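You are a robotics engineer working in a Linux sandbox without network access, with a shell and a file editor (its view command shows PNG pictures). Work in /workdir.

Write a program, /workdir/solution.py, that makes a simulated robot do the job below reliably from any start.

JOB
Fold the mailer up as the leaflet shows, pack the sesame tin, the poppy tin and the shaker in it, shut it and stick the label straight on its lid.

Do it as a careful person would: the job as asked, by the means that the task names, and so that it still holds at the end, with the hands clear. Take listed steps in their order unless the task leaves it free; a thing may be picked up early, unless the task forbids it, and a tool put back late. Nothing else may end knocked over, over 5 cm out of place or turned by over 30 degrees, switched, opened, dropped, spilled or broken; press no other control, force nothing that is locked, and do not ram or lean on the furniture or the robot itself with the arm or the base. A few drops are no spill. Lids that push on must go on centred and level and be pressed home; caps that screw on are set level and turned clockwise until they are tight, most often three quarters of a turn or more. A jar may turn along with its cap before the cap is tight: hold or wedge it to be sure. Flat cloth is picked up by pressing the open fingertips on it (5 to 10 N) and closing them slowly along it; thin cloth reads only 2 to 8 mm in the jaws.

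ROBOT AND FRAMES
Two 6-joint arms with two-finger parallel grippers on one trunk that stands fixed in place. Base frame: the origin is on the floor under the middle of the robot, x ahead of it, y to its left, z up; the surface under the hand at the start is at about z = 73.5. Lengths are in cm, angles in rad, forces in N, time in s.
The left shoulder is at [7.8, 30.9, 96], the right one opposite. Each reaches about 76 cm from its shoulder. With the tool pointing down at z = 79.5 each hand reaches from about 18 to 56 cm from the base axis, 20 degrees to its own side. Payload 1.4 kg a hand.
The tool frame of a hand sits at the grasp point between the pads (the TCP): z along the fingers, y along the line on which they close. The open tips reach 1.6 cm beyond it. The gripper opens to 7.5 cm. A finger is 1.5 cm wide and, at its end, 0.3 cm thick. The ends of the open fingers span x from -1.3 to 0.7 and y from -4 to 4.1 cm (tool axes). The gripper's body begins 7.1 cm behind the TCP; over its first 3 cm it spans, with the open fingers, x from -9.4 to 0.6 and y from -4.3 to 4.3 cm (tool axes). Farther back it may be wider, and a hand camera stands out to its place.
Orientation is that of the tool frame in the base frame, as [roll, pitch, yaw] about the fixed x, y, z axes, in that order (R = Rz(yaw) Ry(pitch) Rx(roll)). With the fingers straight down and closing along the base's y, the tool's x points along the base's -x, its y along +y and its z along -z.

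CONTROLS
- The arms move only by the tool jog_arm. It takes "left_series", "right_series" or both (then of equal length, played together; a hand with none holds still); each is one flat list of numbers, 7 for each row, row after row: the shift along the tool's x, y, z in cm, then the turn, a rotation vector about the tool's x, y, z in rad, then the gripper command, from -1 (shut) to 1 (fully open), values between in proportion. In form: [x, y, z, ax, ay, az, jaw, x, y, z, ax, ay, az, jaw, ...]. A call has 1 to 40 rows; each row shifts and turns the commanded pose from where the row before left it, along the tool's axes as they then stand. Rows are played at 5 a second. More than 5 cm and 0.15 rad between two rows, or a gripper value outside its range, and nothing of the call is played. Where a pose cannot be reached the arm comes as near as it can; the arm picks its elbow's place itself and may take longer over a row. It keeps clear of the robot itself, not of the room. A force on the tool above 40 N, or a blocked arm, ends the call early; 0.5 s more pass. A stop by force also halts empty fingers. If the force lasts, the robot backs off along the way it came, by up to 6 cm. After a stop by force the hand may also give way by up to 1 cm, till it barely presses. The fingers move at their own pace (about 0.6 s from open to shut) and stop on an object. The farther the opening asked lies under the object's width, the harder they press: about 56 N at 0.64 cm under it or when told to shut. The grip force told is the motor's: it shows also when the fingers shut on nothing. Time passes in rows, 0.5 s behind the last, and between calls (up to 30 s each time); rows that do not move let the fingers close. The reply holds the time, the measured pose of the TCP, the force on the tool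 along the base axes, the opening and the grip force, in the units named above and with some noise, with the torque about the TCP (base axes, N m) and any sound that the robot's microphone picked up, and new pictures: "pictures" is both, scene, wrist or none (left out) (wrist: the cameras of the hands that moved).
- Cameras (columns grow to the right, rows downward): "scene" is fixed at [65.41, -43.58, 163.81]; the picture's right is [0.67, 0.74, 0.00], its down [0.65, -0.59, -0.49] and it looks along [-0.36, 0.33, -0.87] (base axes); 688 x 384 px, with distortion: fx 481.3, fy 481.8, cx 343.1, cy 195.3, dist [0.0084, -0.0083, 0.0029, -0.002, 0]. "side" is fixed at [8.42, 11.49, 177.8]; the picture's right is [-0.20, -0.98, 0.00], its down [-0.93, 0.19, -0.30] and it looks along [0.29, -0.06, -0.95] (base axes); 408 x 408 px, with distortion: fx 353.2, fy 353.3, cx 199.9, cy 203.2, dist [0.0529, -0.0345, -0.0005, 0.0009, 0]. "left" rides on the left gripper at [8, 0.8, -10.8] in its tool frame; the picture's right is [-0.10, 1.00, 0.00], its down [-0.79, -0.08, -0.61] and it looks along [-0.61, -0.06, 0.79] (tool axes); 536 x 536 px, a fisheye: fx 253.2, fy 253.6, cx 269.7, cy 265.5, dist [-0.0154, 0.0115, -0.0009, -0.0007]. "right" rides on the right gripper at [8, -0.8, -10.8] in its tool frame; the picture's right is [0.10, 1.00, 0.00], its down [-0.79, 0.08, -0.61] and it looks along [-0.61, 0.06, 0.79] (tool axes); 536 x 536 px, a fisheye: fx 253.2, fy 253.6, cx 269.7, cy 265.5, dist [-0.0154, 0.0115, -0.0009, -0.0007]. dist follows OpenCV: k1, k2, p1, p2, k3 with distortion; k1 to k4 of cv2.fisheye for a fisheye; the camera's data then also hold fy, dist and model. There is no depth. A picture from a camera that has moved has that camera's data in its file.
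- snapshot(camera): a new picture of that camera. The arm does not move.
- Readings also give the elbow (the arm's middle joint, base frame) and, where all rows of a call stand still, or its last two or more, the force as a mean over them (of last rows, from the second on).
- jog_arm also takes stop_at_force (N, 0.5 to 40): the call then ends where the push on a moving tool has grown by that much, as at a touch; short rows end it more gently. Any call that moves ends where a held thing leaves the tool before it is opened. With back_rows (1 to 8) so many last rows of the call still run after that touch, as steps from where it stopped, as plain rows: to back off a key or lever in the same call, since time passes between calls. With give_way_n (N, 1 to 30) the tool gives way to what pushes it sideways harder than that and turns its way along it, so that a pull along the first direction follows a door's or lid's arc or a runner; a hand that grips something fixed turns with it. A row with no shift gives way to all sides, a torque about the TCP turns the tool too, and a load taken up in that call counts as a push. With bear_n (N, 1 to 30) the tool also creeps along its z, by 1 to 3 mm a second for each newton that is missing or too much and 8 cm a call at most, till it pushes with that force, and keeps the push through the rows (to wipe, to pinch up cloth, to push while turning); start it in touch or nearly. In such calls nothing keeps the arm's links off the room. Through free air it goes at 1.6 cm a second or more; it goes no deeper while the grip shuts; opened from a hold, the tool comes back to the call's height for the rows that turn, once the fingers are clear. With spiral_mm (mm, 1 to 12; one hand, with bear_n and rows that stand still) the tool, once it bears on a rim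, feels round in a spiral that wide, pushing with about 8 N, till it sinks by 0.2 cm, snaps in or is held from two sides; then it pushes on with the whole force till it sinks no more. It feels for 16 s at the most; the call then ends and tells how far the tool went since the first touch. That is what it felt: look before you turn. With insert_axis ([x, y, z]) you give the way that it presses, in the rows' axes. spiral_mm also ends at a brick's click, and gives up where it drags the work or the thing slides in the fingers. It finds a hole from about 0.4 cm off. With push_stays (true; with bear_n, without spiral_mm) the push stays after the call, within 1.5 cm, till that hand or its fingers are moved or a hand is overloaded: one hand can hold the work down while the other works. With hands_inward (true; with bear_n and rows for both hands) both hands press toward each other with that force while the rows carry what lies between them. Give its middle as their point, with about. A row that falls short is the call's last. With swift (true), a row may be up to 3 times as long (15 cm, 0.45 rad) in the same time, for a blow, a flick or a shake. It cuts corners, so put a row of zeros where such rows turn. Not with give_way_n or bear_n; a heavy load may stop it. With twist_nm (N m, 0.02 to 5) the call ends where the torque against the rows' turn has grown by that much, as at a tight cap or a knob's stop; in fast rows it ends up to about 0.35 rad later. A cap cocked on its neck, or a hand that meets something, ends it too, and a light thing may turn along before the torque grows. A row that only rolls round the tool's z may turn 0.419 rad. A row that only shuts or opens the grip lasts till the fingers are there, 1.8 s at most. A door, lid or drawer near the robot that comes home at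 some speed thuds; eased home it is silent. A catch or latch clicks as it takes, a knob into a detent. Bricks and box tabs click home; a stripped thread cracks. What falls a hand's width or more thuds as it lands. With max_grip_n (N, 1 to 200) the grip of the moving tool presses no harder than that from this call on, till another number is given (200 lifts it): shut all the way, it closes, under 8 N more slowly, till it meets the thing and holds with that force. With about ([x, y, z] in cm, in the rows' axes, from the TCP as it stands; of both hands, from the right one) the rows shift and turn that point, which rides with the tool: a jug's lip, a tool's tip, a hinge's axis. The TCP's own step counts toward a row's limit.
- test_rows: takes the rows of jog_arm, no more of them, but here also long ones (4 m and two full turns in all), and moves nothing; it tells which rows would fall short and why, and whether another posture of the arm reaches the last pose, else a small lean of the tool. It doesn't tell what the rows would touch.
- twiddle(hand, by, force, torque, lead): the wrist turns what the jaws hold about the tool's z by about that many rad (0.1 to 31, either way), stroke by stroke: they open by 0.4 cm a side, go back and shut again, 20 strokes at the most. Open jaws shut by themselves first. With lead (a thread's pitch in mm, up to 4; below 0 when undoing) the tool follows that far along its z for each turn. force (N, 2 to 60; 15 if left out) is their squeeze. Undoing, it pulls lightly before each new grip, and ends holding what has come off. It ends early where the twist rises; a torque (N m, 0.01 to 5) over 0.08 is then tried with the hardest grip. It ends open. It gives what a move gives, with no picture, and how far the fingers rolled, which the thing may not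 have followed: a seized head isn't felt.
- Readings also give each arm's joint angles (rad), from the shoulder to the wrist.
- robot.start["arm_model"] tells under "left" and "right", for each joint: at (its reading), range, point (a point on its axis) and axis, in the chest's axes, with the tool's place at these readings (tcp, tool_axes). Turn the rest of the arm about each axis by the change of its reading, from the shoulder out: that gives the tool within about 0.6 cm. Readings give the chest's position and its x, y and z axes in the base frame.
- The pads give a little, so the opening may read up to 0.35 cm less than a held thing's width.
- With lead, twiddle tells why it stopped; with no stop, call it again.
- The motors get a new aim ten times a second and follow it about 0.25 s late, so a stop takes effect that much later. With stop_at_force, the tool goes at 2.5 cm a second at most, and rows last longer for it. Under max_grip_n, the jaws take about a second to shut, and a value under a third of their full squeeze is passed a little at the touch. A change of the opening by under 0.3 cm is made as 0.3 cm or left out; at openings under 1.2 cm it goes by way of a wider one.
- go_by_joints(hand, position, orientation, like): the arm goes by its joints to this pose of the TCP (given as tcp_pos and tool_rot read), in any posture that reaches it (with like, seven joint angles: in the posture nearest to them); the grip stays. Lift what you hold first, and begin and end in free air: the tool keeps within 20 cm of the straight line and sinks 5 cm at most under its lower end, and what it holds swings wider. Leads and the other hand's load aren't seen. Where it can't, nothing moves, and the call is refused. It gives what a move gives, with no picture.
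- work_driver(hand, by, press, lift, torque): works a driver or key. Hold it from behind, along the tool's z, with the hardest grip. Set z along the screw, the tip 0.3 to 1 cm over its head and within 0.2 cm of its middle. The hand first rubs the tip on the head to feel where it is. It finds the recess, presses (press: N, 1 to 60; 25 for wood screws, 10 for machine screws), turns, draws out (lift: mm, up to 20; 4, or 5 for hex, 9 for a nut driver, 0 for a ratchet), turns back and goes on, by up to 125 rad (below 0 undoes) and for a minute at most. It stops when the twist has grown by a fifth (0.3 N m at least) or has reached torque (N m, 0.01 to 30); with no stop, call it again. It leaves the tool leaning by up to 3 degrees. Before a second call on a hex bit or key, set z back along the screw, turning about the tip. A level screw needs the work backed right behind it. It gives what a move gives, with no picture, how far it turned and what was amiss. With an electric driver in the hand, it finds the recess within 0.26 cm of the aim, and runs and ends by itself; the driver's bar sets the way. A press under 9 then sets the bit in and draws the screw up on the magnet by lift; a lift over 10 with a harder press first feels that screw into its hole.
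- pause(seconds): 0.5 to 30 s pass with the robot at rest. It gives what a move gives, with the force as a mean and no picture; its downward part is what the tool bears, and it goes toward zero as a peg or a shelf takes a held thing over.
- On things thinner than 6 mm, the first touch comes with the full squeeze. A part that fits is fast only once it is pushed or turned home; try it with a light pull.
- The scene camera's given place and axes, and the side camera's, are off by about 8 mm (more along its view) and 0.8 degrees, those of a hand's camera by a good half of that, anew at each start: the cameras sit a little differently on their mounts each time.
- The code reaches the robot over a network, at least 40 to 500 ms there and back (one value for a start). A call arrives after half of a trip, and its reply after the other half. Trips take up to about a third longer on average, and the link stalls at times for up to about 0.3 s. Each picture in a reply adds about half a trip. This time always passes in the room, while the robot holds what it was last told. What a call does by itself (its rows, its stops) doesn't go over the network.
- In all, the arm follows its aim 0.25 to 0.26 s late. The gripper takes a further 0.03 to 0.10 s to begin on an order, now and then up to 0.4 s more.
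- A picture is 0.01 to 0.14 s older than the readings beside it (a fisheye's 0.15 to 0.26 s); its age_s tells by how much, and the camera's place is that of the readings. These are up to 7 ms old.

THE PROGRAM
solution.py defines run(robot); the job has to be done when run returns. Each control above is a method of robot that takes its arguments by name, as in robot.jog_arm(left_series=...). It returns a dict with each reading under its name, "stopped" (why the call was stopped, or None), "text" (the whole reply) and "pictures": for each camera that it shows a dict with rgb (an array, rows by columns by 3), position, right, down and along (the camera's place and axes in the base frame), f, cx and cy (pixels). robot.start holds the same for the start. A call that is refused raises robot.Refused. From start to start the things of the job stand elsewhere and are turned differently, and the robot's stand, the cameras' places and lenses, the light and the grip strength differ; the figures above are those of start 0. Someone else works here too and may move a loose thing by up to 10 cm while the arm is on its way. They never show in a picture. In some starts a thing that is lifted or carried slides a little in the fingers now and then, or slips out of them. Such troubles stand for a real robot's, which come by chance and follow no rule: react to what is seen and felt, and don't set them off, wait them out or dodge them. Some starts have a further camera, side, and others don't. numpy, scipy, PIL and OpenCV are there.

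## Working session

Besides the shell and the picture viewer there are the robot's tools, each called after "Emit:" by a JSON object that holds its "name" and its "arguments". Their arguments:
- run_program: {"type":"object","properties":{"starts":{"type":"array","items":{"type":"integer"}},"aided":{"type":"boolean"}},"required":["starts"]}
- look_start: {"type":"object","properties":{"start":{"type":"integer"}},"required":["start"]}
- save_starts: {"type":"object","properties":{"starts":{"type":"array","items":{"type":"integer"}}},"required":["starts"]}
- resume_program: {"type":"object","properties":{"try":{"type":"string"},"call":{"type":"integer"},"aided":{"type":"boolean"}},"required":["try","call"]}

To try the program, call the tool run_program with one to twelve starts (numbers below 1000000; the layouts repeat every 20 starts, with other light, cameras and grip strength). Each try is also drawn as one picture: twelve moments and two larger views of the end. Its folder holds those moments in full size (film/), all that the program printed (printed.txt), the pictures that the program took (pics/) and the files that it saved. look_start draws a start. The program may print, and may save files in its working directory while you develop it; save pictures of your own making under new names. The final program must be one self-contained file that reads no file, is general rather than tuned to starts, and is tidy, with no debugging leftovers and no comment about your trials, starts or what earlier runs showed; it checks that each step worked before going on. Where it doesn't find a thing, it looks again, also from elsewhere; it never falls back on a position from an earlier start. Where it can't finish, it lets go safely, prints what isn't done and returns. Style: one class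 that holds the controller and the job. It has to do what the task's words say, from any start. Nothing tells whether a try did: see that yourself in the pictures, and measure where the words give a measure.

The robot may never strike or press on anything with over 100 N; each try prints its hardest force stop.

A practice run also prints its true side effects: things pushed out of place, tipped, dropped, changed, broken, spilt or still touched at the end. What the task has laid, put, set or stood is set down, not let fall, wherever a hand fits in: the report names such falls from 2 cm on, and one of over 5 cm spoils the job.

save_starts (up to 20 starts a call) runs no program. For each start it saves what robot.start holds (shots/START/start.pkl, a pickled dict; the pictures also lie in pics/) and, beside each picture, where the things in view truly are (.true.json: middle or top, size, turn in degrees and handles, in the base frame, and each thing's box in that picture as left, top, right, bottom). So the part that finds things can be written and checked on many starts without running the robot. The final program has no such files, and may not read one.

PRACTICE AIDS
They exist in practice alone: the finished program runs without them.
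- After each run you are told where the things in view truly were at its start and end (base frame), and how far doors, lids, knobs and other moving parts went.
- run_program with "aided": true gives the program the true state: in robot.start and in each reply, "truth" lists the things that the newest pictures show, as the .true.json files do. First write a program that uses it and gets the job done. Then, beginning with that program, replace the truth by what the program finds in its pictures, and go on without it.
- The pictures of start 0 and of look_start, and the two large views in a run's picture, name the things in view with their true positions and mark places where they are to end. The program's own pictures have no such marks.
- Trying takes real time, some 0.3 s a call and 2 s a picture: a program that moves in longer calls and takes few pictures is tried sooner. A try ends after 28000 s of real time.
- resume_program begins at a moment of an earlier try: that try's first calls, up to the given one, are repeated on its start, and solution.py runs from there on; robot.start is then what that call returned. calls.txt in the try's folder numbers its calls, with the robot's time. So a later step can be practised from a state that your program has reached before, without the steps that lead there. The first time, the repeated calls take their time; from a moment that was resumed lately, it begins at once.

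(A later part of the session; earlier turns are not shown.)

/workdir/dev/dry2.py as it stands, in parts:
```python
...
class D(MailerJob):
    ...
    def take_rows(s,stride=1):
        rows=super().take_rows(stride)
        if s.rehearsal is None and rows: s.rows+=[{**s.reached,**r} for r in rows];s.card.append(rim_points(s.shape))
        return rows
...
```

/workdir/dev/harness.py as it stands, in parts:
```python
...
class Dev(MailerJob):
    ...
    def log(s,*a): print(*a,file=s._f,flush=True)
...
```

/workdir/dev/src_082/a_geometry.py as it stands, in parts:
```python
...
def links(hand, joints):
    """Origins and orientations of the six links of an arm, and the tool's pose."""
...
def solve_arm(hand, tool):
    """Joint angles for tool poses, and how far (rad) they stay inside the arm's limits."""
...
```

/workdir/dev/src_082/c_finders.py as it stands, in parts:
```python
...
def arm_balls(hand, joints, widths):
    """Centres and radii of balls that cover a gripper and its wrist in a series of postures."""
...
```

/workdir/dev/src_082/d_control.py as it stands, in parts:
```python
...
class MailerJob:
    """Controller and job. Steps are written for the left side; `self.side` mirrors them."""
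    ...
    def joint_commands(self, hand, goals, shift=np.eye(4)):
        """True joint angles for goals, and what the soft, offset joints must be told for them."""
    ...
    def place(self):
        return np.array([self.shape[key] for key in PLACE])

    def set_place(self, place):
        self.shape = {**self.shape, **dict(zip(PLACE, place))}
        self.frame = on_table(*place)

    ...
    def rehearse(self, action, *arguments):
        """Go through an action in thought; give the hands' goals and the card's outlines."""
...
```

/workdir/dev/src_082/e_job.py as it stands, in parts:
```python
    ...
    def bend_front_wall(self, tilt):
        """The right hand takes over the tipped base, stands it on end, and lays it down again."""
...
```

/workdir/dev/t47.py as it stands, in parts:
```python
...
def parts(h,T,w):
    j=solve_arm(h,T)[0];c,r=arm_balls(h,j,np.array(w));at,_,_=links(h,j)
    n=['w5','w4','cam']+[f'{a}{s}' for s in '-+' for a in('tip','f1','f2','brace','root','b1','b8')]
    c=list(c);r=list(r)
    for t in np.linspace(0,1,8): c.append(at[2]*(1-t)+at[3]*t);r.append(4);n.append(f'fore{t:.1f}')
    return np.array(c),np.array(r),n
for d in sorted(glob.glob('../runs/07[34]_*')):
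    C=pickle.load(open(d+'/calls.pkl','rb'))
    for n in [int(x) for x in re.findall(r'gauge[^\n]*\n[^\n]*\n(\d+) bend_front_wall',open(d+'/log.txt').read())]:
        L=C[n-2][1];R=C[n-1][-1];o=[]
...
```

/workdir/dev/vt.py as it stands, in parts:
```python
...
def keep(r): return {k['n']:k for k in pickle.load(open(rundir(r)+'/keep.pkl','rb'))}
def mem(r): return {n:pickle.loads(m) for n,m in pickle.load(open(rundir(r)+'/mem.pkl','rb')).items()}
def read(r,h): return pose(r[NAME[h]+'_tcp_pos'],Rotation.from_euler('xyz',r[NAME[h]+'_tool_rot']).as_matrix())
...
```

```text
truly, at the start (base frame, cm): mailer middle [22.5, 0.3, 73.6], turned -87.0 degrees; sesame tin middle [51.1, 24.9, 74.7], turned 3.0 degrees; mailer inside top [22.9, 0.3, 73.8], turned -87.0 degrees; poppy tin middle [40.0, 24.0, 74.7], turned 164.0 degrees; shaker middle [36.5, 38.8, 75.2], turned 117.0 degrees; label middle [32.5, -34.8, 81.0], turned -61.0 degrees; mailer back wall middle [31.0, 0.8, 73.6], turned to -0.0 degrees (shut 90.0, open 0.0); mailer right back ear middle [31.6, -12.2, 73.6], turned to 0.0 degrees (shut 90.0, open 0.0); mailer right outer wall middle [23.2, -13.4, 73.6], turned to 0.0 degrees (shut 90.0, open 0.0); mailer lid middle [39.4, 1.2, 73.6], turned to -0.0 degrees (shut 90.0, open 0.0); mailer front wall middle [14.0, -0.1, 73.6], turned to -0.0 degrees (shut 90.0, open 0.0); mailer left back ear middle [30.2, 13.7, 73.6], turned to 0.0 degrees (shut 90.0, open 0.0); mailer right wall top middle [23.4, -16.7, 73.6], turned to 0.0 degrees (shut 90.0, open 0.0); mailer right lid wing middle [40.1, -10.6, 73.6], turned to 0.0 degrees (shut 90.0, open 0.0); mailer left lid wing middle [38.9, 13.0, 73.6], turned to 0.0 degrees (shut 90.0, open 0.0); mailer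 right front ear middle [14.8, -13.1, 73.6], turned to -0.0 degrees (shut 90.0, open 0.0)
truly, at the end (base frame, cm): mailer middle [44.3, 5.5, 73.6], turned -63.0 degrees; mailer inside top [44.7, 5.7, 73.8], turned -63.0 degrees; poppy tin middle [45.3, 6.3, 75.0], turned 108.0 degrees; label middle [45.4, 3.6, 79.4], turned -63.0 degrees; mailer left wall top middle [39.5, 14.9, 79.5], turned to 82.9 degrees (shut 90.0, open 0.0); mailer left back ear middle [42.3, 16.3, 76.4], turned to 89.5 degrees (shut 90.0, open 0.0); mailer left outer wall middle [39.4, 15.2, 76.6], turned to 89.6 degrees (shut 90.0, open 0.0); mailer left inner wall middle [39.7, 14.6, 76.7], turned to 96.3 degrees (shut 90.0, open 0.0); mailer right front ear middle [46.3, -5.3, 76.4], turned to 89.7 degrees (shut 90.0, open 0.0); mailer left lid wing middle [40.2, 13.8, 77.1], turned to 103.1 degrees (shut 90.0, open 0.0); mailer right wall top middle [49.1, -3.8, 79.5], turned to 83.0 degrees (shut 90.0, open 0.0); mailer right outer wall middle [49.3, -4.1, 76.6], turned to 89.6 degrees (shut 90.0, open 0.0); mailer right inner wall middle [49.0, -3.5, 76.7], turned to 96.2 degrees (shut 90.0, open 0.0); mailer front wall middle [39.3, 2.9, 76.5], turned to 89.4 degrees (shut 90.0, open 0.0); mailer tuck flap middle [39.5, 3.1, 76.4], turned to 88.2 degrees (shut 90.0, open 0.0); label feeder middle [35.8, -33.0, 77.2], turned -61.0 degrees
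truly, parts that move: mailer back wall turns from 90 (shut) to 0 (open) degrees: -0 at the start, -0 to 92.4 on the way, 91 at the end; mailer right back ear turns from 90 (shut) to 0 (open) degrees: 0 at the start, 0 to 91.4 on the way, 89.5 at the end; mailer right outer wall turns from 90 (shut) to 0 (open) degrees: 0 at the start, 0 to 90 on the way, 89.6 at the end; mailer lid turns from 90 (shut) to 0 (open) degrees: -0 at the start, -0.6 to 91.5 on the way, 91.4 at the end; mailer front wall turns from 90 (shut) to 0 (open) degrees: -0 at the start, -0 to 152 on the way, 89.4 at the end; mailer left back ear turns from 90 (shut) to 0 (open) degrees: 0 at the start, 0 to 93.8 on the way, 89.5 at the end; mailer right wall top turns from 90 (shut) to 0 (open) degrees: 0 at the start, 0 to 93.1 on the way, 83 at the end; mailer right lid wing turns from 90 (shut) to 0 (open) degrees: 0 at the start, 0 to 172 on the way, 100.6 at the end
While trying to set the poppy tin aside: the poppy tin has moved

start 170: the program ran to its end; ended at 808 s after 158 calls; force stops 0; side effects: none; picture: runs/082_start170/film.png
truly, at the start (base frame, cm): mailer middle [35.1, -11.0, 73.6], turned -76.0 degrees; sesame tin middle [51.0, 29.3, 74.7], turned -170.0 degrees; mailer inside top [35.5, -10.9, 73.8], turned -76.0 degrees; poppy tin middle [57.1, 15.7, 74.7], turned 38.0 degrees; shaker middle [40.4, 22.3, 75.2], turned -137.0 degrees; label middle [35.4, -40.6, 81.0], turned -105.0 degrees; mailer right outer wall middle [38.5, -24.3, 73.6], turned to 0.0 degrees (shut 90.0, open 0.0); mailer front wall middle [26.8, -13.1, 73.6], turned to 0.0 degrees (shut 90.0, open 0.0); mailer right front ear middle [30.1, -25.6, 73.6], turned to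 -0.0 degrees (shut 90.0, open 0.0); mailer back wall middle [43.4, -8.9, 73.6], turned to -0.0 degrees (shut 90.0, open 0.0); mailer right wall top middle [39.3, -27.4, 73.6], turned to 0.0 degrees (shut 90.0, open 0.0); mailer right back ear middle [46.5, -21.5, 73.6], turned to 0.0 degrees (shut 90.0, open 0.0); mailer right inner wall middle [40.1, -30.5, 73.6], turned to 0.0 degrees (shut 90.0, open 0.0); mailer lid middle [51.5, -6.8, 73.6], turned to -0.0 degrees (shut 90.0, open 0.0); mailer right lid wing middle [54.5, -18.3, 73.6], turned to 0.0 degrees (shut 90.0, open 0.0); mailer left outer wall middle [31.7, 2.4, 73.6], turned to 0.0 degrees (shut 90.0, open 0.0)
truly, at the end (base frame, cm): mailer middle [44.6, 5.4, 73.6], turned -62.0 degrees; sesame tin middle [48.0, 0.9, 75.0], turned 128.0 degrees; mailer inside top [45.0, 5.6, 73.8], turned -62.0 degrees; poppy tin middle [45.4, 6.6, 75.0], turned -9.0 degrees; shaker middle [42.2, 11.0, 75.5], turned 174.0 degrees; label middle [46.1, 3.2, 79.4], turned -63.0 degrees; mailer left wall top middle [39.7, 14.7, 79.5], turned to 82.7 degrees (shut 90.0, open 0.0); mailer left back ear middle [42.5, 16.2, 76.4], turned to 89.5 degrees (shut 90.0, open 0.0); mailer right front ear middle [46.6, -5.4, 76.4], turned to 89.6 degrees (shut 90.0, open 0.0); mailer right wall top middle [49.5, -3.9, 79.5], turned to 82.3 degrees (shut 90.0, open 0.0); mailer left outer wall middle [39.6, 15.0, 76.6], turned to 89.6 degrees (shut 90.0, open 0.0); mailer left inner wall middle [39.9, 14.4, 76.7], turned to 96.6 degrees (shut 90.0, open 0.0); mailer left lid wing middle [40.4, 13.6, 77.1], turned to 103.1 degrees (shut 90.0, open 0.0); mailer right outer wall middle [49.6, -4.2, 76.6], turned to 89.6 degrees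 (shut 90.0, open 0.0); mailer right inner wall middle [49.3, -3.6, 76.7], turned to 96.9 degrees (shut 90.0, open 0.0); mailer right lid wing middle [49.0, -2.8, 77.1], turned to 100.3 degrees (shut 90.0, open 0.0)
truly, parts that move: mailer right outer wall turns from 90 (shut) to 0 (open) degrees: 0 at the start, 0 to 90 on the way, 89.6 at the end; mailer front wall turns from 90 (shut) to 0 (open) degrees: 0 at the start, 0 to 155.6 on the way, 89.4 at the end; mailer right front ear turns from 90 (shut) to 0 (open) degrees: -0 at the start, -51.8 to 172.1 on the way, 89.6 at the end; mailer back wall turns from 90 (shut) to 0 (open) degrees: -0 at the start, -0 to 91.4 on the way, 91 at the end; mailer right wall top turns from 90 (shut) to 0 (open) degrees: 0 at the start, 0 to 85.1 on the way, 82.3 at the end; mailer right back ear turns from 90 (shut) to 0 (open) degrees: 0 at the start, 0 to 91.2 on the way, 89.5 at the end; mailer right inner wall turns from 90 (shut) to 0 (open) degrees: 0 at the start, 0 to 111.4 on the way, 96.9 at the end; mailer lid turns from 90 (shut) to 0 (open) degrees: -0 at the start, -0.4 to 91.4 on the way, 91.4 at the end

start 171: the program ran to its end; ended at 895 s after 179 calls; force stops 0; side effects: none; picture: runs/082_start171/film.png
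truly, at the start (base frame, cm): mailer middle [24.5, 4.5, 73.6], turned -80.0 degrees; sesame tin middle [56.9, 20.2, 74.7], turned 72.0 degrees; mailer inside top [24.9, 4.5, 73.8], turned -80.0 degrees; poppy tin middle [43.6, 28.6, 74.7], turned 134.0 degrees; shaker middle [30.5, 40.1, 75.2], turned -170.0 degrees; label middle [38.5, -21.4, 81.0], turned -128.0 degrees; mailer right outer wall middle [26.8, -9.1, 73.6], turned to 0.0 degrees (shut 90.0, open 0.0); mailer left inner wall middle [21.1, 24.4, 73.6], turned to 0.0 degrees (shut 90.0, open 0.0); mailer right wall top middle [27.3, -12.3, 73.6], turned to 0.0 degrees (shut 90.0, open 0.0); mailer right back ear middle [34.9, -6.9, 73.6], turned to 0.0 degrees (shut 90.0, open 0.0); mailer left wall top middle [21.6, 21.2, 73.6], turned to 0.0 degrees (shut 90.0, open 0.0); mailer left back ear middle [30.6, 18.7, 73.6], turned to 0.0 degrees (shut 90.0, open 0.0); mailer right inner wall middle [27.8, -15.4, 73.6], turned to 0.0 degrees (shut 90.0, open 0.0); mailer right front ear middle [18.3, -9.7, 73.6], turned to -0.0 degrees (shut 90.0, open 0.0); mailer left outer wall middle [22.2, 18.0, 73.6], turned to 0.0 degrees (shut 90.0, open 0.0); mailer back wall middle [32.9, 5.9, 73.6], turned to -0.0 degrees (shut 90.0, open 0.0)
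truly, at the end (base frame, cm): mailer middle [44.4, 5.3, 73.6], turned -64.0 degrees; sesame tin middle [47.7, 0.4, 75.0], turned 22.0 degrees; mailer inside top [44.8, 5.4, 73.8], turned -64.0 degrees; poppy tin middle [45.0, 5.8, 75.0], turned 73.0 degrees; shaker middle [42.3, 11.2, 75.5], turned 102.0 degrees; label middle [45.8, 3.1, 79.4], turned -63.0 degrees; mailer left wall top middle [39.7, 14.7, 79.5], turned to 83.2 degrees (shut 90.0, open 0.0); label feeder middle [41.5, -23.7, 77.2], turned -128.0 degrees; mailer left back ear middle [42.5, 16.1, 76.4], turned to 89.5 degrees (shut 90.0, open 0.0); mailer left outer wall middle [39.6, 15.0, 76.6], turned to 89.6 degrees (shut 90.0, open 0.0); mailer right front ear middle [46.2, -5.6, 76.4], turned to 89.8 degrees (shut 90.0, open 0.0); mailer right wall top middle [49.1, -4.2, 79.5], turned to 86.4 degrees (shut 90.0, open 0.0); mailer left inner wall middle [39.9, 14.3, 76.7], turned to 96.0 degrees (shut 90.0, open 0.0); mailer left lid wing middle [40.3, 13.6, 77.1], turned to 99.9 degrees (shut 90.0, open 0.0); mailer right outer wall middle [49.2, -4.5, 76.6], turned to 89.5 degrees (shut 90.0, open 0.0); mailer right inner wall middle [48.9, -3.8, 76.6], turned to 92.9 degrees (shut 90.0, open 0.0)
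truly, parts that move: mailer right outer wall turns from 90 (shut) to 0 (open) degrees: 0 at the start, 0 to 90.5 on the way, 89.5 at the end; mailer left inner wall turns from 90 (shut) to 0 (open) degrees: 0 at the start, 0 to 109.2 on the way, 96 at the end; mailer right wall top turns from 90 (shut) to 0 (open) degrees: 0 at the start, 0 to 91.1 on the way, 86.4 at the end; mailer right back ear turns from 90 (shut) to 0 (open) degrees: 0 at the start, 0 to 92.6 on the way, 89.5 at the end; mailer left wall top turns from 90 (shut) to 0 (open) degrees: 0 at the start, 0 to 83.5 on the way, 83.2 at the end; mailer left back ear turns from 90 (shut) to 0 (open) degrees: 0 at the start, 0 to 91.2 on the way, 89.5 at the end; mailer right inner wall turns from 90 (shut) to 0 (open) degrees: 0 at the start, 0 to 105.3 on the way, 92.9 at the end; mailer right front ear turns from 90 (shut) to 0 (open) degrees: -0 at the start, -40.7 to 172.1 on the way, 89.8 at the end
While trying to raise the walls: a pose was out of reach
While trying to raise the walls: the mailer doesn't lie as it should
```

```bash
cd /workdir/dev; grep -HE "FAIL|GAVE|CRASH|REACH|== END" ../runs/082_*/log.txt | sed 's/..\/runs\/082_start//; s/\/log.txt//; s/ (the readings.*//' | cut -c1-150 | uniq -c
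```

```text
      1 156:  REACH [ 2.4  0.5 -0.2] (-12.0, 50) [ 7.1  0.  -7.1]
      1 156:== END 159 759 1586
      1 157:  REACH [ 2.7  0.3 -0.1] (27.0, 50) [ 7.1  0.  -7.1]
      1 157:== END 150 775 1700
      1 158:  REACH [ 2.8  0.4 -0.2] (-36.0, 51) [ 7.1  0.  -7.1]
      1 158:== END 156 734 1513
      1 159:  REACH [ 2.7 -0.  -0. ] (10.0, 50) [ 7.1  0.  -7.1]
      1 159:== END 161 842 1708
      1 160:  REACH [ 2.3 -0.2 -0.4] (26.0, 49) [ 7.   1.7 -7. ]
      1 160:== END 156 844 1774
      1 162:  REACH [ 2.7 -0.3 -0.3] (28.0, 49) [ 7.1  0.  -7.1]
      1 162:== END 160 818 1657
      1 163:  REACH [ 2.5 -0.3  0. ] (18.0, 50) [ 7.1  0.  -7.1]
      1 163:== END 156 817 1742
      1 164:  FAIL fold the right back ear stopped in row 16 (left hand): the force on the tool passed its limit at 40 N
      1 164:  FAIL lift the left side flap the mailer has moved
      1 164:  REACH [ 2.6 -0.2 -0.2] (26.0, 49) [ 7.   1.7 -7. ]
      1 164:== END 172 836 1768
      1 165:  REACH [2.7 0.1 0.1] (-15.0, 51) [ 7.1  0.  -7.1]
      1 165:== END 154 744 1654
      1 166:  FAIL set the poppy tin aside the poppy tin has moved
      1 166:  REACH [ 2.5 -0.1 -0.3] (28.0, 50) [ 6.6  3.4 -6.6]
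      1 166:== END 159 776 1635
      1 170:  REACH [ 2.  -0.5 -0.2] (-15.0, 50) [ 7.   1.7 -7. ]
      1 170:== END 158 807 1664
      1 171:  FAIL raise the walls a pose was out of reach
      1 171:  FAIL raise the walls the mailer doesn't lie as it should
      1 171:  REACH [ 2.1 -0.1 -0.5] (-37.0, 50) [ 7.1  0.  -7.1]
      1 171:== END 179 894 1833
```

```bash
cd /workdir/dev; F='s/ [ps][a-z]*=([^)]*)//g'; ./sh.py 082:171 4-4 | sed "$F" | cut -c1-230 | head -24; ./sh.py 082:164 3-7 | sed "$F" | cut -c1-210; grep -B2 -A3 '!! stopped' ../runs/082_start158/log.txt | sed "$F" | cut -c1-260
```

```text
#### 082_start171
== 4 raise the walls call 41 t 165 347 | P[32.5 10 -3]
42 confirm | S442 .92 [-.1 0 .1]
43 act M=(32.1,10.2,-1,0) | S542 .99 [.1 0 0] | P[32.2 10.2 -1]
44 confirm | S487 .95 [.1 -.1 0]
45 raise_walls lw0.2
46 gauge le[.6 -.4 1.2]w0.2 BW=76 LBE=88 M=(35.9,9.6,0,0) | S323 .65 [.3 -.1 -.5] BW=76~0/76
47 gauge le[.2 -.1 .6]w0.2 BW=36 L=6 LBE=90 M=(33.3,10,-1,42) | S344 .87 [-1.4 .1 .2] tilt=43~0/?
48 bend_front_wall !! right hand SHORT: row 27 (row 27: the arm would meet the other arm; short by .9 cm and .0 rad) re[-.3 -.1 -1.1]w6.1 BW=55 M=(34.8,9.9,-1,60)
49 regain_command !! stopped in row 2 (left hand): the force on the tool changed by as much as was asked; the commanded pose now li [3.8, -.4, .5] le[.2 0 .6]w0.2
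FAIL raise the walls a pose was out of reach
50 let_go le[.5 .2 -.5]w2.2 M=(35.7,9.9,-2,38)
51 act | S446 .97 [-1.1 0 .3] BW=-1~1/54? FW=-0~1/1? tilt=38~0/? L=2~2/6?
AGAIN call 51 t 216 | PLACE [33 8.5 -1.5] 2.8 [.9 .8 1.7 2.1 9 2.2 2.2 2.3 9 9 9 9]
52 confirm M=(34.4,9.9,-2,0) | S43 .1 [-2.5 -.2 1]
FAIL raise the walls the mailer doesn't lie as it should
53 let_go
54 act | S474 .96 [.1 0 .4] BW=27~1/54? FW=-4~3/1? tilt=1~1/? L=3~2/6?
AGAIN call 54 t 232 | PLACE [33 8.5 -3] 1.6 [1.2 1.2 2.2 2 9 1.7 2.5 2.5 9 9 9 9]
55 confirm | S360 .85 [0 0 .4]
56 act M=(33.5,8.9,-3,0) | S479 .97 [.1 -.1 .6] | P[32.5 9 -3]
57 confirm | S356 .84 [-.1 0 .5]
58 act M=(32.9,9,-3,0) | S482 .97 [.1 0 .1] | P[33 9 -2.9]
59 confirm BW=31 L=-1 | S402 .95 [.1 0 .1]
#### 082_start164
== 3 fold the right back ear call 28 t 105 236 | P[27 7.2 -.1]
29 confirm | S355 .9 [.1 .1 -.3]
30 fold_back_ear !! stopped in row 16 (left hand): the force on the tool passed its limit at 40 N (the readings are from after the [-1.0, 2.5, 3.1] [2.9, .8, 1.2] le[.5 -.6 .8]w0.0 re[-.4 -1.1 .3]w4.0
FAIL fold the right back ear stopped in row 16 (left hand): the force on the tool passed its limit at 40 N (the readings are from after the stop); the commanded pose is now the measured one
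31 let_go re[.1 .6 -.1]w6.0 M=(26.9,7.4,0,0)
32 act re[.3 .7 0] | S531 .97 [.1 0 0] RBE=-2~2/0
AGAIN call 32 t 122 | P[27 7.4 0]
33 confirm le[-.5 .4 -.4]w0.0 | S357 .91 [.1 .1 -.2]
34 fold_back_ear le[-.6 .5 .3]w0.0
35 fold_back_ear le[-.6 .4 .3]w0.0 RBE=8
36 act RBE=91
37 act re[.1 .5 0] | S544 .97 [0 0 0] RBE=93~2/91
== 4 raise the walls call 37 t 147 314 | P[31 3 6]
38 confirm | S454 .92 [-.1 0 0]
39 act M=(30.2,4.3,4,0) | S558 .98 [.1 0 .1] | P[30.3 4.3 4.1]
40 confirm | S517 .96 [.2 .1 .1]
41 raise_walls lw0.2
42 gauge le[.1 0 .6]w0.2 BW=82 LBE=94 M=(34.6,4.5,0,0) | S307 .65 [.2 0 -.3] BW=81~0/82
43 gauge lw0.2 BW=38 LBE=90 M=(31.7,4.3,4,38) | S370 .91 [-1 0 .2] tilt=38~0/?
44 bend_front_wall re[.9 .3 -.1]w0.2 BW=72 FW=15 M=(34,4.6,4,72)
45 bend_front_wall re[.8 .2 -.6]w0.2 BW=92 FW=9 M=(37.8,4.9,5,92)
46 act M=(31.3,4.9,4,0)
47 act | S528 .97 [.1 -.1 -.2] BW=45~1/92? FW=54~1/9? tilt=1~0/? L=-1~2/0?
== 5 crease the front wall call 47 t 210 450 | P[34 3 -12]
48 confirm | S336 .85 [0 0 0]
49 act M=(33.1,3.8,-6,0) | S487 .98 [.2 0 .1] | P[33.3 3.8 -5.9]
50 confirm BW=43 FW=54 | S397 .93 [.2 .1 .2]
51 confirm re[.1 .6 .4]w0.2 FW=81 M=(33.3,4.3,-6,3) | S293 .8 [.4 .1 .9]
52 confirm re[-.6 0 -.3]w0.2 BW=41 FW=138 LFE=-4 M=(33.9,4.2,-3,0) RFE=-4 | S291 .9 [.2 .1 -.3]
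53 crease_front rw0.2 LFE=-6 M=(34.3,4,-4,0) RFE=-6
54 crease_front re[.2 -.4 -.5]w2.5 BW=39 FW=142 LFE=-16 RFE=-16
55 crease_front FW=145 LFE=-19 M=(35.9,3.9,-9,0) RFE=-19
56 crease_front FW=85 LFE=-5 M=(37.3,3.6,-13,15) RFE=-6
57 act | S476 .94 [.1 0 -.2] BW=24~1/39? tilt=15~0/? LFE=-6~1/-5 RFE=-7~2/-6
== 6 fold the front ears call 57 t 256 546 | P[36 8 0]
58 confirm | S405 .91 [0 .1 -.3]
59 hold_front rw0.2 FW=89 M=(37.5,3.5,-14,0)
60 act M=(36.3,7.8,0,0) | S485 .95 [.1 -.1 -.6] BW=37~1/39? tilt=1~1/? L=2~2/0? | P[36.4 7.7 -.6]
61 confirm FW=85 | S392 .86 [.1 .1 -.6]
62 hold_front rw0.2 FW=90 M=(36.6,7.9,-1,0)
63 confirm rw0.2 | S361 .88 [0 0 0]
64 sweep_front_ear le[.2 .8 -.4]w0.6 LFE=172 M=(36.9,7.6,-2,0)
65 sweep_front_ear le[.3 .7 -.4]w0.6 re[.4 -.6 -.2]w0.7 M=(37.2,7.7,0,0) RFE=172
66 act FW=79 LFE=103 M=(35.4,4.9,-3,26) RFE=89
67 act | S424 .94 [-.3 0 -.2] BW=17~1/40? tilt=25~0/?
== 7 lift the left side flap call 67 t 312 653 | P[34 8 3]
68 confirm M=(37.2,8.3,-4,18) | S278 .58 [-.7 -.1 -.6]
FAIL lift the left side flap the mailer has moved
69 let_go FW=81 M=(37.9,8.4,-1,18)
70 act | S454 .92 [-.1 -.1 -.3] BW=23~1/40? tilt=18~0/? LOW=1~0/0
AGAIN call 70 t 327 | P[36 6 0]
71 confirm BW=43 | S353 .86 [-.2 .1 -.5]
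72 hold_front rw0.2 FW=88 M=(37.9,8.4,-2,2)
73 act M=(36,6,0,0) | S491 .96 [.1 0 -.3] BW=39~1/42? tilt=1~1/? | P[36.1 6 -.3]
74 confirm FW=85 | S471 .92 [.1 0 -.2]
75 hold_front lw0.2 FW=90
76 act FW=86 LOW=24 M=(36,6.2,0,0)
77 act | S494 .95 [.2 0 .2] LOW=24~0/24
```

```bash
cd /workdir/dev; sed -n '/== 4 /,/== 5 /p' ../runs/082_start171/log.txt | grep -E "PLACE|gauge|bend" | sed 's/ [ps][a-z]*=([^)]*)//g' | cut -c1-200; grep -cE "M=\([^)]*,([89]|[12][0-9])\)" ../runs/0{73,74,82}_*/log.txt | grep -v ':0' | sed 's/.*runs.//'
```

```text
  PLACE [32.5 10.  -3. ] 1.0 [1.9 3.6 1.6 1.5 9.  1.5 1.4 2.5 9.  9.  9.  9. ]
  PLACE [32.2 10.2 -1. ] 0.5 [2.5 2.1 1.1 1.5 9.  2.3 2.2 2.8 9.  9.  9.  9. ]
46 gauge l [ 4.5 10.1  4.5] e [ 0.6 -0.4  1.2] w 0.2 r [ -5.3 -24.3  15. ] e [-0.1 -0.2  0. ] w 7.0 BW=76 LBE=88 M=(35.9,9.6,0,0)
47 gauge l [ 8.7 10.4  3. ] e [ 0.2 -0.1  0.6] w 0.2 r [ -2.1 -24.2  15. ] e [-0.1 -0.2  0. ] w 7.0 BW=36 L=6 LBE=90 M=(33.3,10,-1,42)
48 bend_front_wall !! right hand SHORT: row 27 (row 27: the arm would meet the other arm; short by 0.9 cm and 0.0 rad) r [ 0.4  2.4 13. ] e [-0.3 -0.1 -1.1] w 6.1 BW=55 M=(34.8,9.9,-1,60)
  PLACE [33.   8.5 -1.5] 2.8 [0.9 0.8 1.7 2.1 9.  2.2 2.2 2.3 9.  9.  9.  9. ]
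  PLACE [33.   8.5 -3. ] 1.6 [1.2 1.2 2.2 2.  9.  1.7 2.5 2.5 9.  9.  9.  9. ]
  PLACE [32.5  9.  -3. ] 0.7 [1.7 1.5 2.4 1.5 9.  1.8 2.5 2.9 9.  9.  9.  9. ]
  PLACE [33.   9.  -2.9] 0.3 [1.3 2.6 1.9 2.  9.  1.6 1.6 2.6 9.  9.  9.  9. ]
61 gauge l [ 4.1 10.3  4.1] e [ 0.2 -0.2  0.8] w 0.2 r [ -4.6 -24.4  14.8] e [-0.  -0.2 -0.2] w 7.0 BW=84 M=(35.4,8.7,-3,0)
62 gauge l [ 8.7 10.4  2.6] e [ 0.3 -0.1  0.1] w 0.2 r [ -2.  -24.3  14.8] e [-0.  -0.3 -0.2] w 7.0 BW=41 M=(34.3,8.7,-2,38)
63 bend_front_wall r [ 1.6  2.5 13.9] e [ 0.9  0.  -0.2] w 0.2 BW=74 FW=16 M=(36.8,8.7,-3,71)
64 bend_front_wall l [ 8.1 24.  12.8] e [ 0.1  0.  -0.2] w 3.0 r [ 8.6  2.3 14.1] e [ 1.1 -0.2 -0.8] w 0.2 BW=92 FW=9 M=(40.7,8.3,-2,92)
073_start121/log.txt:7
074_start151/log.txt:1
082_start164/log.txt:4
```

```bash
cd /workdir/dev; cat > t48.py <<'E'
from vt import *
import re
def parts(h,j,w):
    c,r=arm_balls(h,j,np.array(w));at,_,_=links(h,j)
    n=['w5','w4','cam']+[f'{a}{s}' for s in '-+' for a in('tip','f1','f2','brace','root','b1','b8')]
    c=list(c);r=list(r)
    for t in np.linspace(0,1,8): c.append(at[2]*(1-t)+at[3]*t);r.append(4);n.append(f'fore{t:.1f}')
    return np.array(c),np.array(r),n
out=[]
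for d in sorted(glob.glob('../runs/07[34]_*')+glob.glob('../runs/082_*')):
    C=pickle.load(open(d+'/calls.pkl','rb'));K=keep(d[8:]);M=mem(d[8:]);m=[x for x in M.values() if x['k']==4][0]
    for n,rest in re.findall(r'gauge[^\n]*\n[^\n]*\n(\d+) bend_front_wall([^\n]*)',open(d+'/log.txt').read()):
        n=int(n);J=MailerJob.__new__(MailerJob);J.__dict__.update(m);J.reply=K[n-1]['reply'];J.shape=K[n-1]['fit'];J.set_place(J.place())
        J.take_rows=lambda stride=1:MailerJob.take_rows(J,1)
        s=J.rehearse(J.bend_front_wall,J.shape['tilt']);G=[r[-1] for r in s.rows if -1 in r and 1 not in r]
        cm=J.joint_commands(-1,G)[1];a,ra,na=parts(1,solve_arm(1,C[n-2][1][1])[0],.2)
        D=np.array([np.linalg.norm(a[:,None]-b,axis=-1)-ra[:,None]-rb for b,rb,nb in (parts(-1,j,g.width) for j,g in zip(cm,G))])
        o=[]
        for k in ('cam','fore0.0','fore0.3','fore0.6'):
            E=D[:,na.index(k)];i,j=np.unravel_index(E.argmin(),E.shape);o+=[f'{k}/{na[j]}@{i}:{E.min():.1f}']
        out.append((D[:,na.index('fore0.0')].min(),d[8:],n,'FAIL' if 'SHORT' in rest else '',round(J.shape['y'],1),*o))
for o in sorted(out)[:14]: print(*o[1:])
E
python3 t48.py
```

```text
074_start151 66 FAIL 9.5 cam/f2-@26:3.4 fore0.0/b8+@30:4.8 fore0.3/brace-@27:2.6 fore0.6/brace-@27:3.3
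074_start151 79  8.8 cam/f2-@26:3.3 fore0.0/b8+@30:4.9 fore0.3/brace-@27:2.7 fore0.6/brace-@27:3.0
082_start171 63  8.7 cam/f2-@26:3.3 fore0.0/b8+@30:5.0 fore0.3/brace-@27:2.7 fore0.6/brace-@27:3.4
074_start151 51 FAIL 10.2 cam/f2-@27:3.3 fore0.0/b8-@15:5.0 fore0.3/b8-@28:3.2 fore0.6/brace-@28:4.2
082_start171 48 FAIL 10.1 cam/f2-@27:3.2 fore0.0/b8-@33:5.6 fore0.3/b8-@28:3.4 fore0.6/brace-@28:4.3
074_start148 48  6.5 cam/brace-@23:2.6 fore0.0/b8+@32:6.3 fore0.3/b8-@31:4.0 fore0.6/brace-@27:2.7
073_start131 50  7.9 cam/f2-@27:3.4 fore0.0/b8+@28:6.5 fore0.3/brace-@28:4.0 fore0.6/brace-@28:3.9
074_start152 49  6.4 cam/brace-@22:2.7 fore0.0/b8+@32:7.3 fore0.3/b8+@27:5.3 fore0.6/brace-@27:4.0
073_start123 47  3.8 cam/f2-@27:2.6 fore0.0/brace-@33:7.7 fore0.3/brace-@28:4.2 fore0.6/brace-@28:4.1
074_start143 47  3.6 cam/f2-@28:2.6 fore0.0/brace-@34:8.1 fore0.3/brace-@29:4.5 fore0.6/brace-@29:4.3
082_start163 47  2.6 cam/f2-@27:2.6 fore0.0/brace-@33:8.2 fore0.3/brace-@28:4.7 fore0.6/brace-@28:4.3
082_start162 53  6.0 cam/brace-@23:3.2 fore0.0/b8+@32:8.2 fore0.3/b8-@32:6.3 fore0.6/brace-@27:4.6
082_start160 49  5.3 cam/brace-@24:3.1 fore0.0/b8-@15:8.3 fore0.3/brace-@31:5.8 fore0.6/brace-@28:4.2
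073_start133 46  3.0 cam/brace-@23:2.4 fore0.0/b8+@32:8.3 fore0.3/b8-@31:5.3 fore0.6/brace-@27:3.4
```

```bash
cd /workdir/dev; cat > t49.py <<'E'
from vt import *
import re
def parts(h,j,w):
    c,r=arm_balls(h,j,np.array(w));at,tu,_=links(h,j)
    n=['w5','w4','cam']+[f'{a}{s}' for s in '-+' for a in('tip','f1','f2','brace','root','b1','b8')]
    c=list(c)
    for t in np.linspace(0,1,6):
        c.append(at[2]+tu[2]@[24.5*t,0,6]);n.append(f'fore{t:.1f}')
        c.append(at[1]*(1-t)+at[2]*t);n.append(f'up{t:.1f}')
    return np.array(c),n
F=[];S=[]
for d in sorted(glob.glob('../runs/07[34]_*')+glob.glob('../runs/082_*')):
    C=pickle.load(open(d+'/calls.pkl','rb'));K=keep(d[8:]);M=mem(d[8:]);m=[x for x in M.values() if x['k']==4][0]
    for n,rest in re.findall(r'gauge[^\n]*\n[^\n]*\n(\d+) bend_front_wall([^\n]*)',open(d+'/log.txt').read()):
        n=int(n);J=MailerJob.__new__(MailerJob);J.__dict__.update(m);J.reply=K[n-1]['reply'];J.shape=K[n-1]['fit'];J.set_place(J.place())
        J.take_rows=lambda stride=1:MailerJob.take_rows(J,1)
        s=J.rehearse(J.bend_front_wall,J.shape['tilt']);G=[r[-1] for r in s.rows if -1 in r and 1 not in r]
        cm=J.joint_commands(-1,G)[1];a,na=parts(1,solve_arm(1,C[n-2][1][1])[0],.2)
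        D=np.array([np.linalg.norm(a[:,None]-parts(-1,j,g.width)[0],axis=-1) for j,g in zip(cm,G)]).min(0)
        (F if 'SHORT' in rest else S).append(D)
F=np.max(F,0);S=np.min(S,0)
for i,j in zip(*np.unravel_index(np.argsort(F-S+99*(F>16),axis=None)[:8],F.shape)): print(na[i],na[j],F[i,j].round(1),S[i,j].round(1))
E
python3 t49.py
```

```text
up0.2 brace+ 14.2 15.0
up0.4 b8+ 13.6 14.3
up0.4 brace+ 10.9 11.6
up0.4 brace- 15.7 16.3
up0.6 b8- 13.1 13.7
up0.4 f2+ 14.3 14.8
up0.6 brace- 12.0 12.5
up0.6 f2- 15.3 15.6
```

```bash
cd /workdir/dev; wc -l src/*.py; sed -n '/def margins/,/def best_place/p' src/d_control.py; grep -n "ELBOW" src/*.py; sed -n '/def links/,/^def [a-z_]*(/p' src/a_geometry.py | head -60
```

```text
  277 src/a_geometry.py
  146 src/b_vision.py
  173 src/c_finders.py
  519 src/d_control.py
  989 src/e_job.py
 2104 total
    def margins(self, script, shift=np.eye(4)):
        """What a rehearsed action, shifted, has to spare (cm) toward each limit; and its sweep."""
        balls = [(apply(shift, np.concatenate(script.card)), 0.)]
        spare, elbows = [], []
        for hand in HANDS:
            goals = [row[hand] for row in script.rows if hand in row]
            if goals:
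                joints, commands, room = self.joint_commands(hand, goals, shift)
                centres, radii = arm_balls(hand, joints, np.array([goal.width for goal in goals]))
                balls.append((centres + arm_shift(hand, self.errors[hand]), radii))
                room = np.minimum(room, solve_arm(hand, forward(hand, commands))[1])
                spare += [15 * room.min(), self.trunk_room(hand, goals, shift)]
                elbows.append(links(hand, joints)[0][2])
        if len(elbows) == 2:
            shared = slice(-min(map(len, elbows)), None)
            spare += [(np.linalg.norm(centres[shared] - elbow[shared, None], axis=-1) - radii).min() - ELBOW
                      for (centres, radii), elbow in zip(balls[1:], elbows[::-1])]
        to_feeder = np.linalg.inv(on_table(*self.label))
        to_board = np.linalg.inv(self.leaflet @ pose(rotation=ry(LEAFLET_LEAN)))
        board = np.array([[0, -LEAFLET_HALF, -20], [30, LEAFLET_HALF, 30]])
        for centres, radii in balls:
            spare += [(box_distance(apply(to_feeder, centres), FEEDER) - radii).min() - .5,
                      (box_distance(apply(to_board, centres), board) - radii).min() + .5]
        return np.array(spare), balls

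    def crowding(self, script, shift=np.eye(4), room=2):
        """Zero if a rehearsed action has `room` to spare everywhere, else the more the tighter it is."""
        return np.sum(np.maximum(room - self.margins(script, shift)[0], 0) ** 2)

    def best_place(self, script, usual):
src/c_finders.py:156:ELBOW = 9           # how far the robot keeps a hand from the other arm's elbow
src/d_control.py:485:            spare += [(np.linalg.norm(centres[shared] - elbow[shared, None], axis=-1) - radii).min() - ELBOW
def links(hand, joints):
    """Origins and orientations of the six links of an arm, and the tool's pose."""
    q = np.moveaxis(joints, -1, 0)
    turns = [spin(2, -hand * q[0])]
    for axis, angle in ((1, q[1]), (1, q[2] - np.pi / 2), (1, q[3]),
                        (2, hand * (q[4] - np.pi / 2)), (0, -hand * q[5])):
        turns.append(turns[-1] @ spin(axis, angle))
    origins = [shoulder(hand) + turns[0] @ np.zeros(3)]
    for turn, link in zip(turns, (2 * X, UPPER_ARM, FOREARM, WRIST_LINK * X, np.zeros(3))):
        origins.append(origins[-1] + turn @ link)
    tool = turns[5] @ FLANGE
    return origins, turns, pose(origins[5] + tool @ WRIST_TO_TCP, tool)


def forward(hand, joints):
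```

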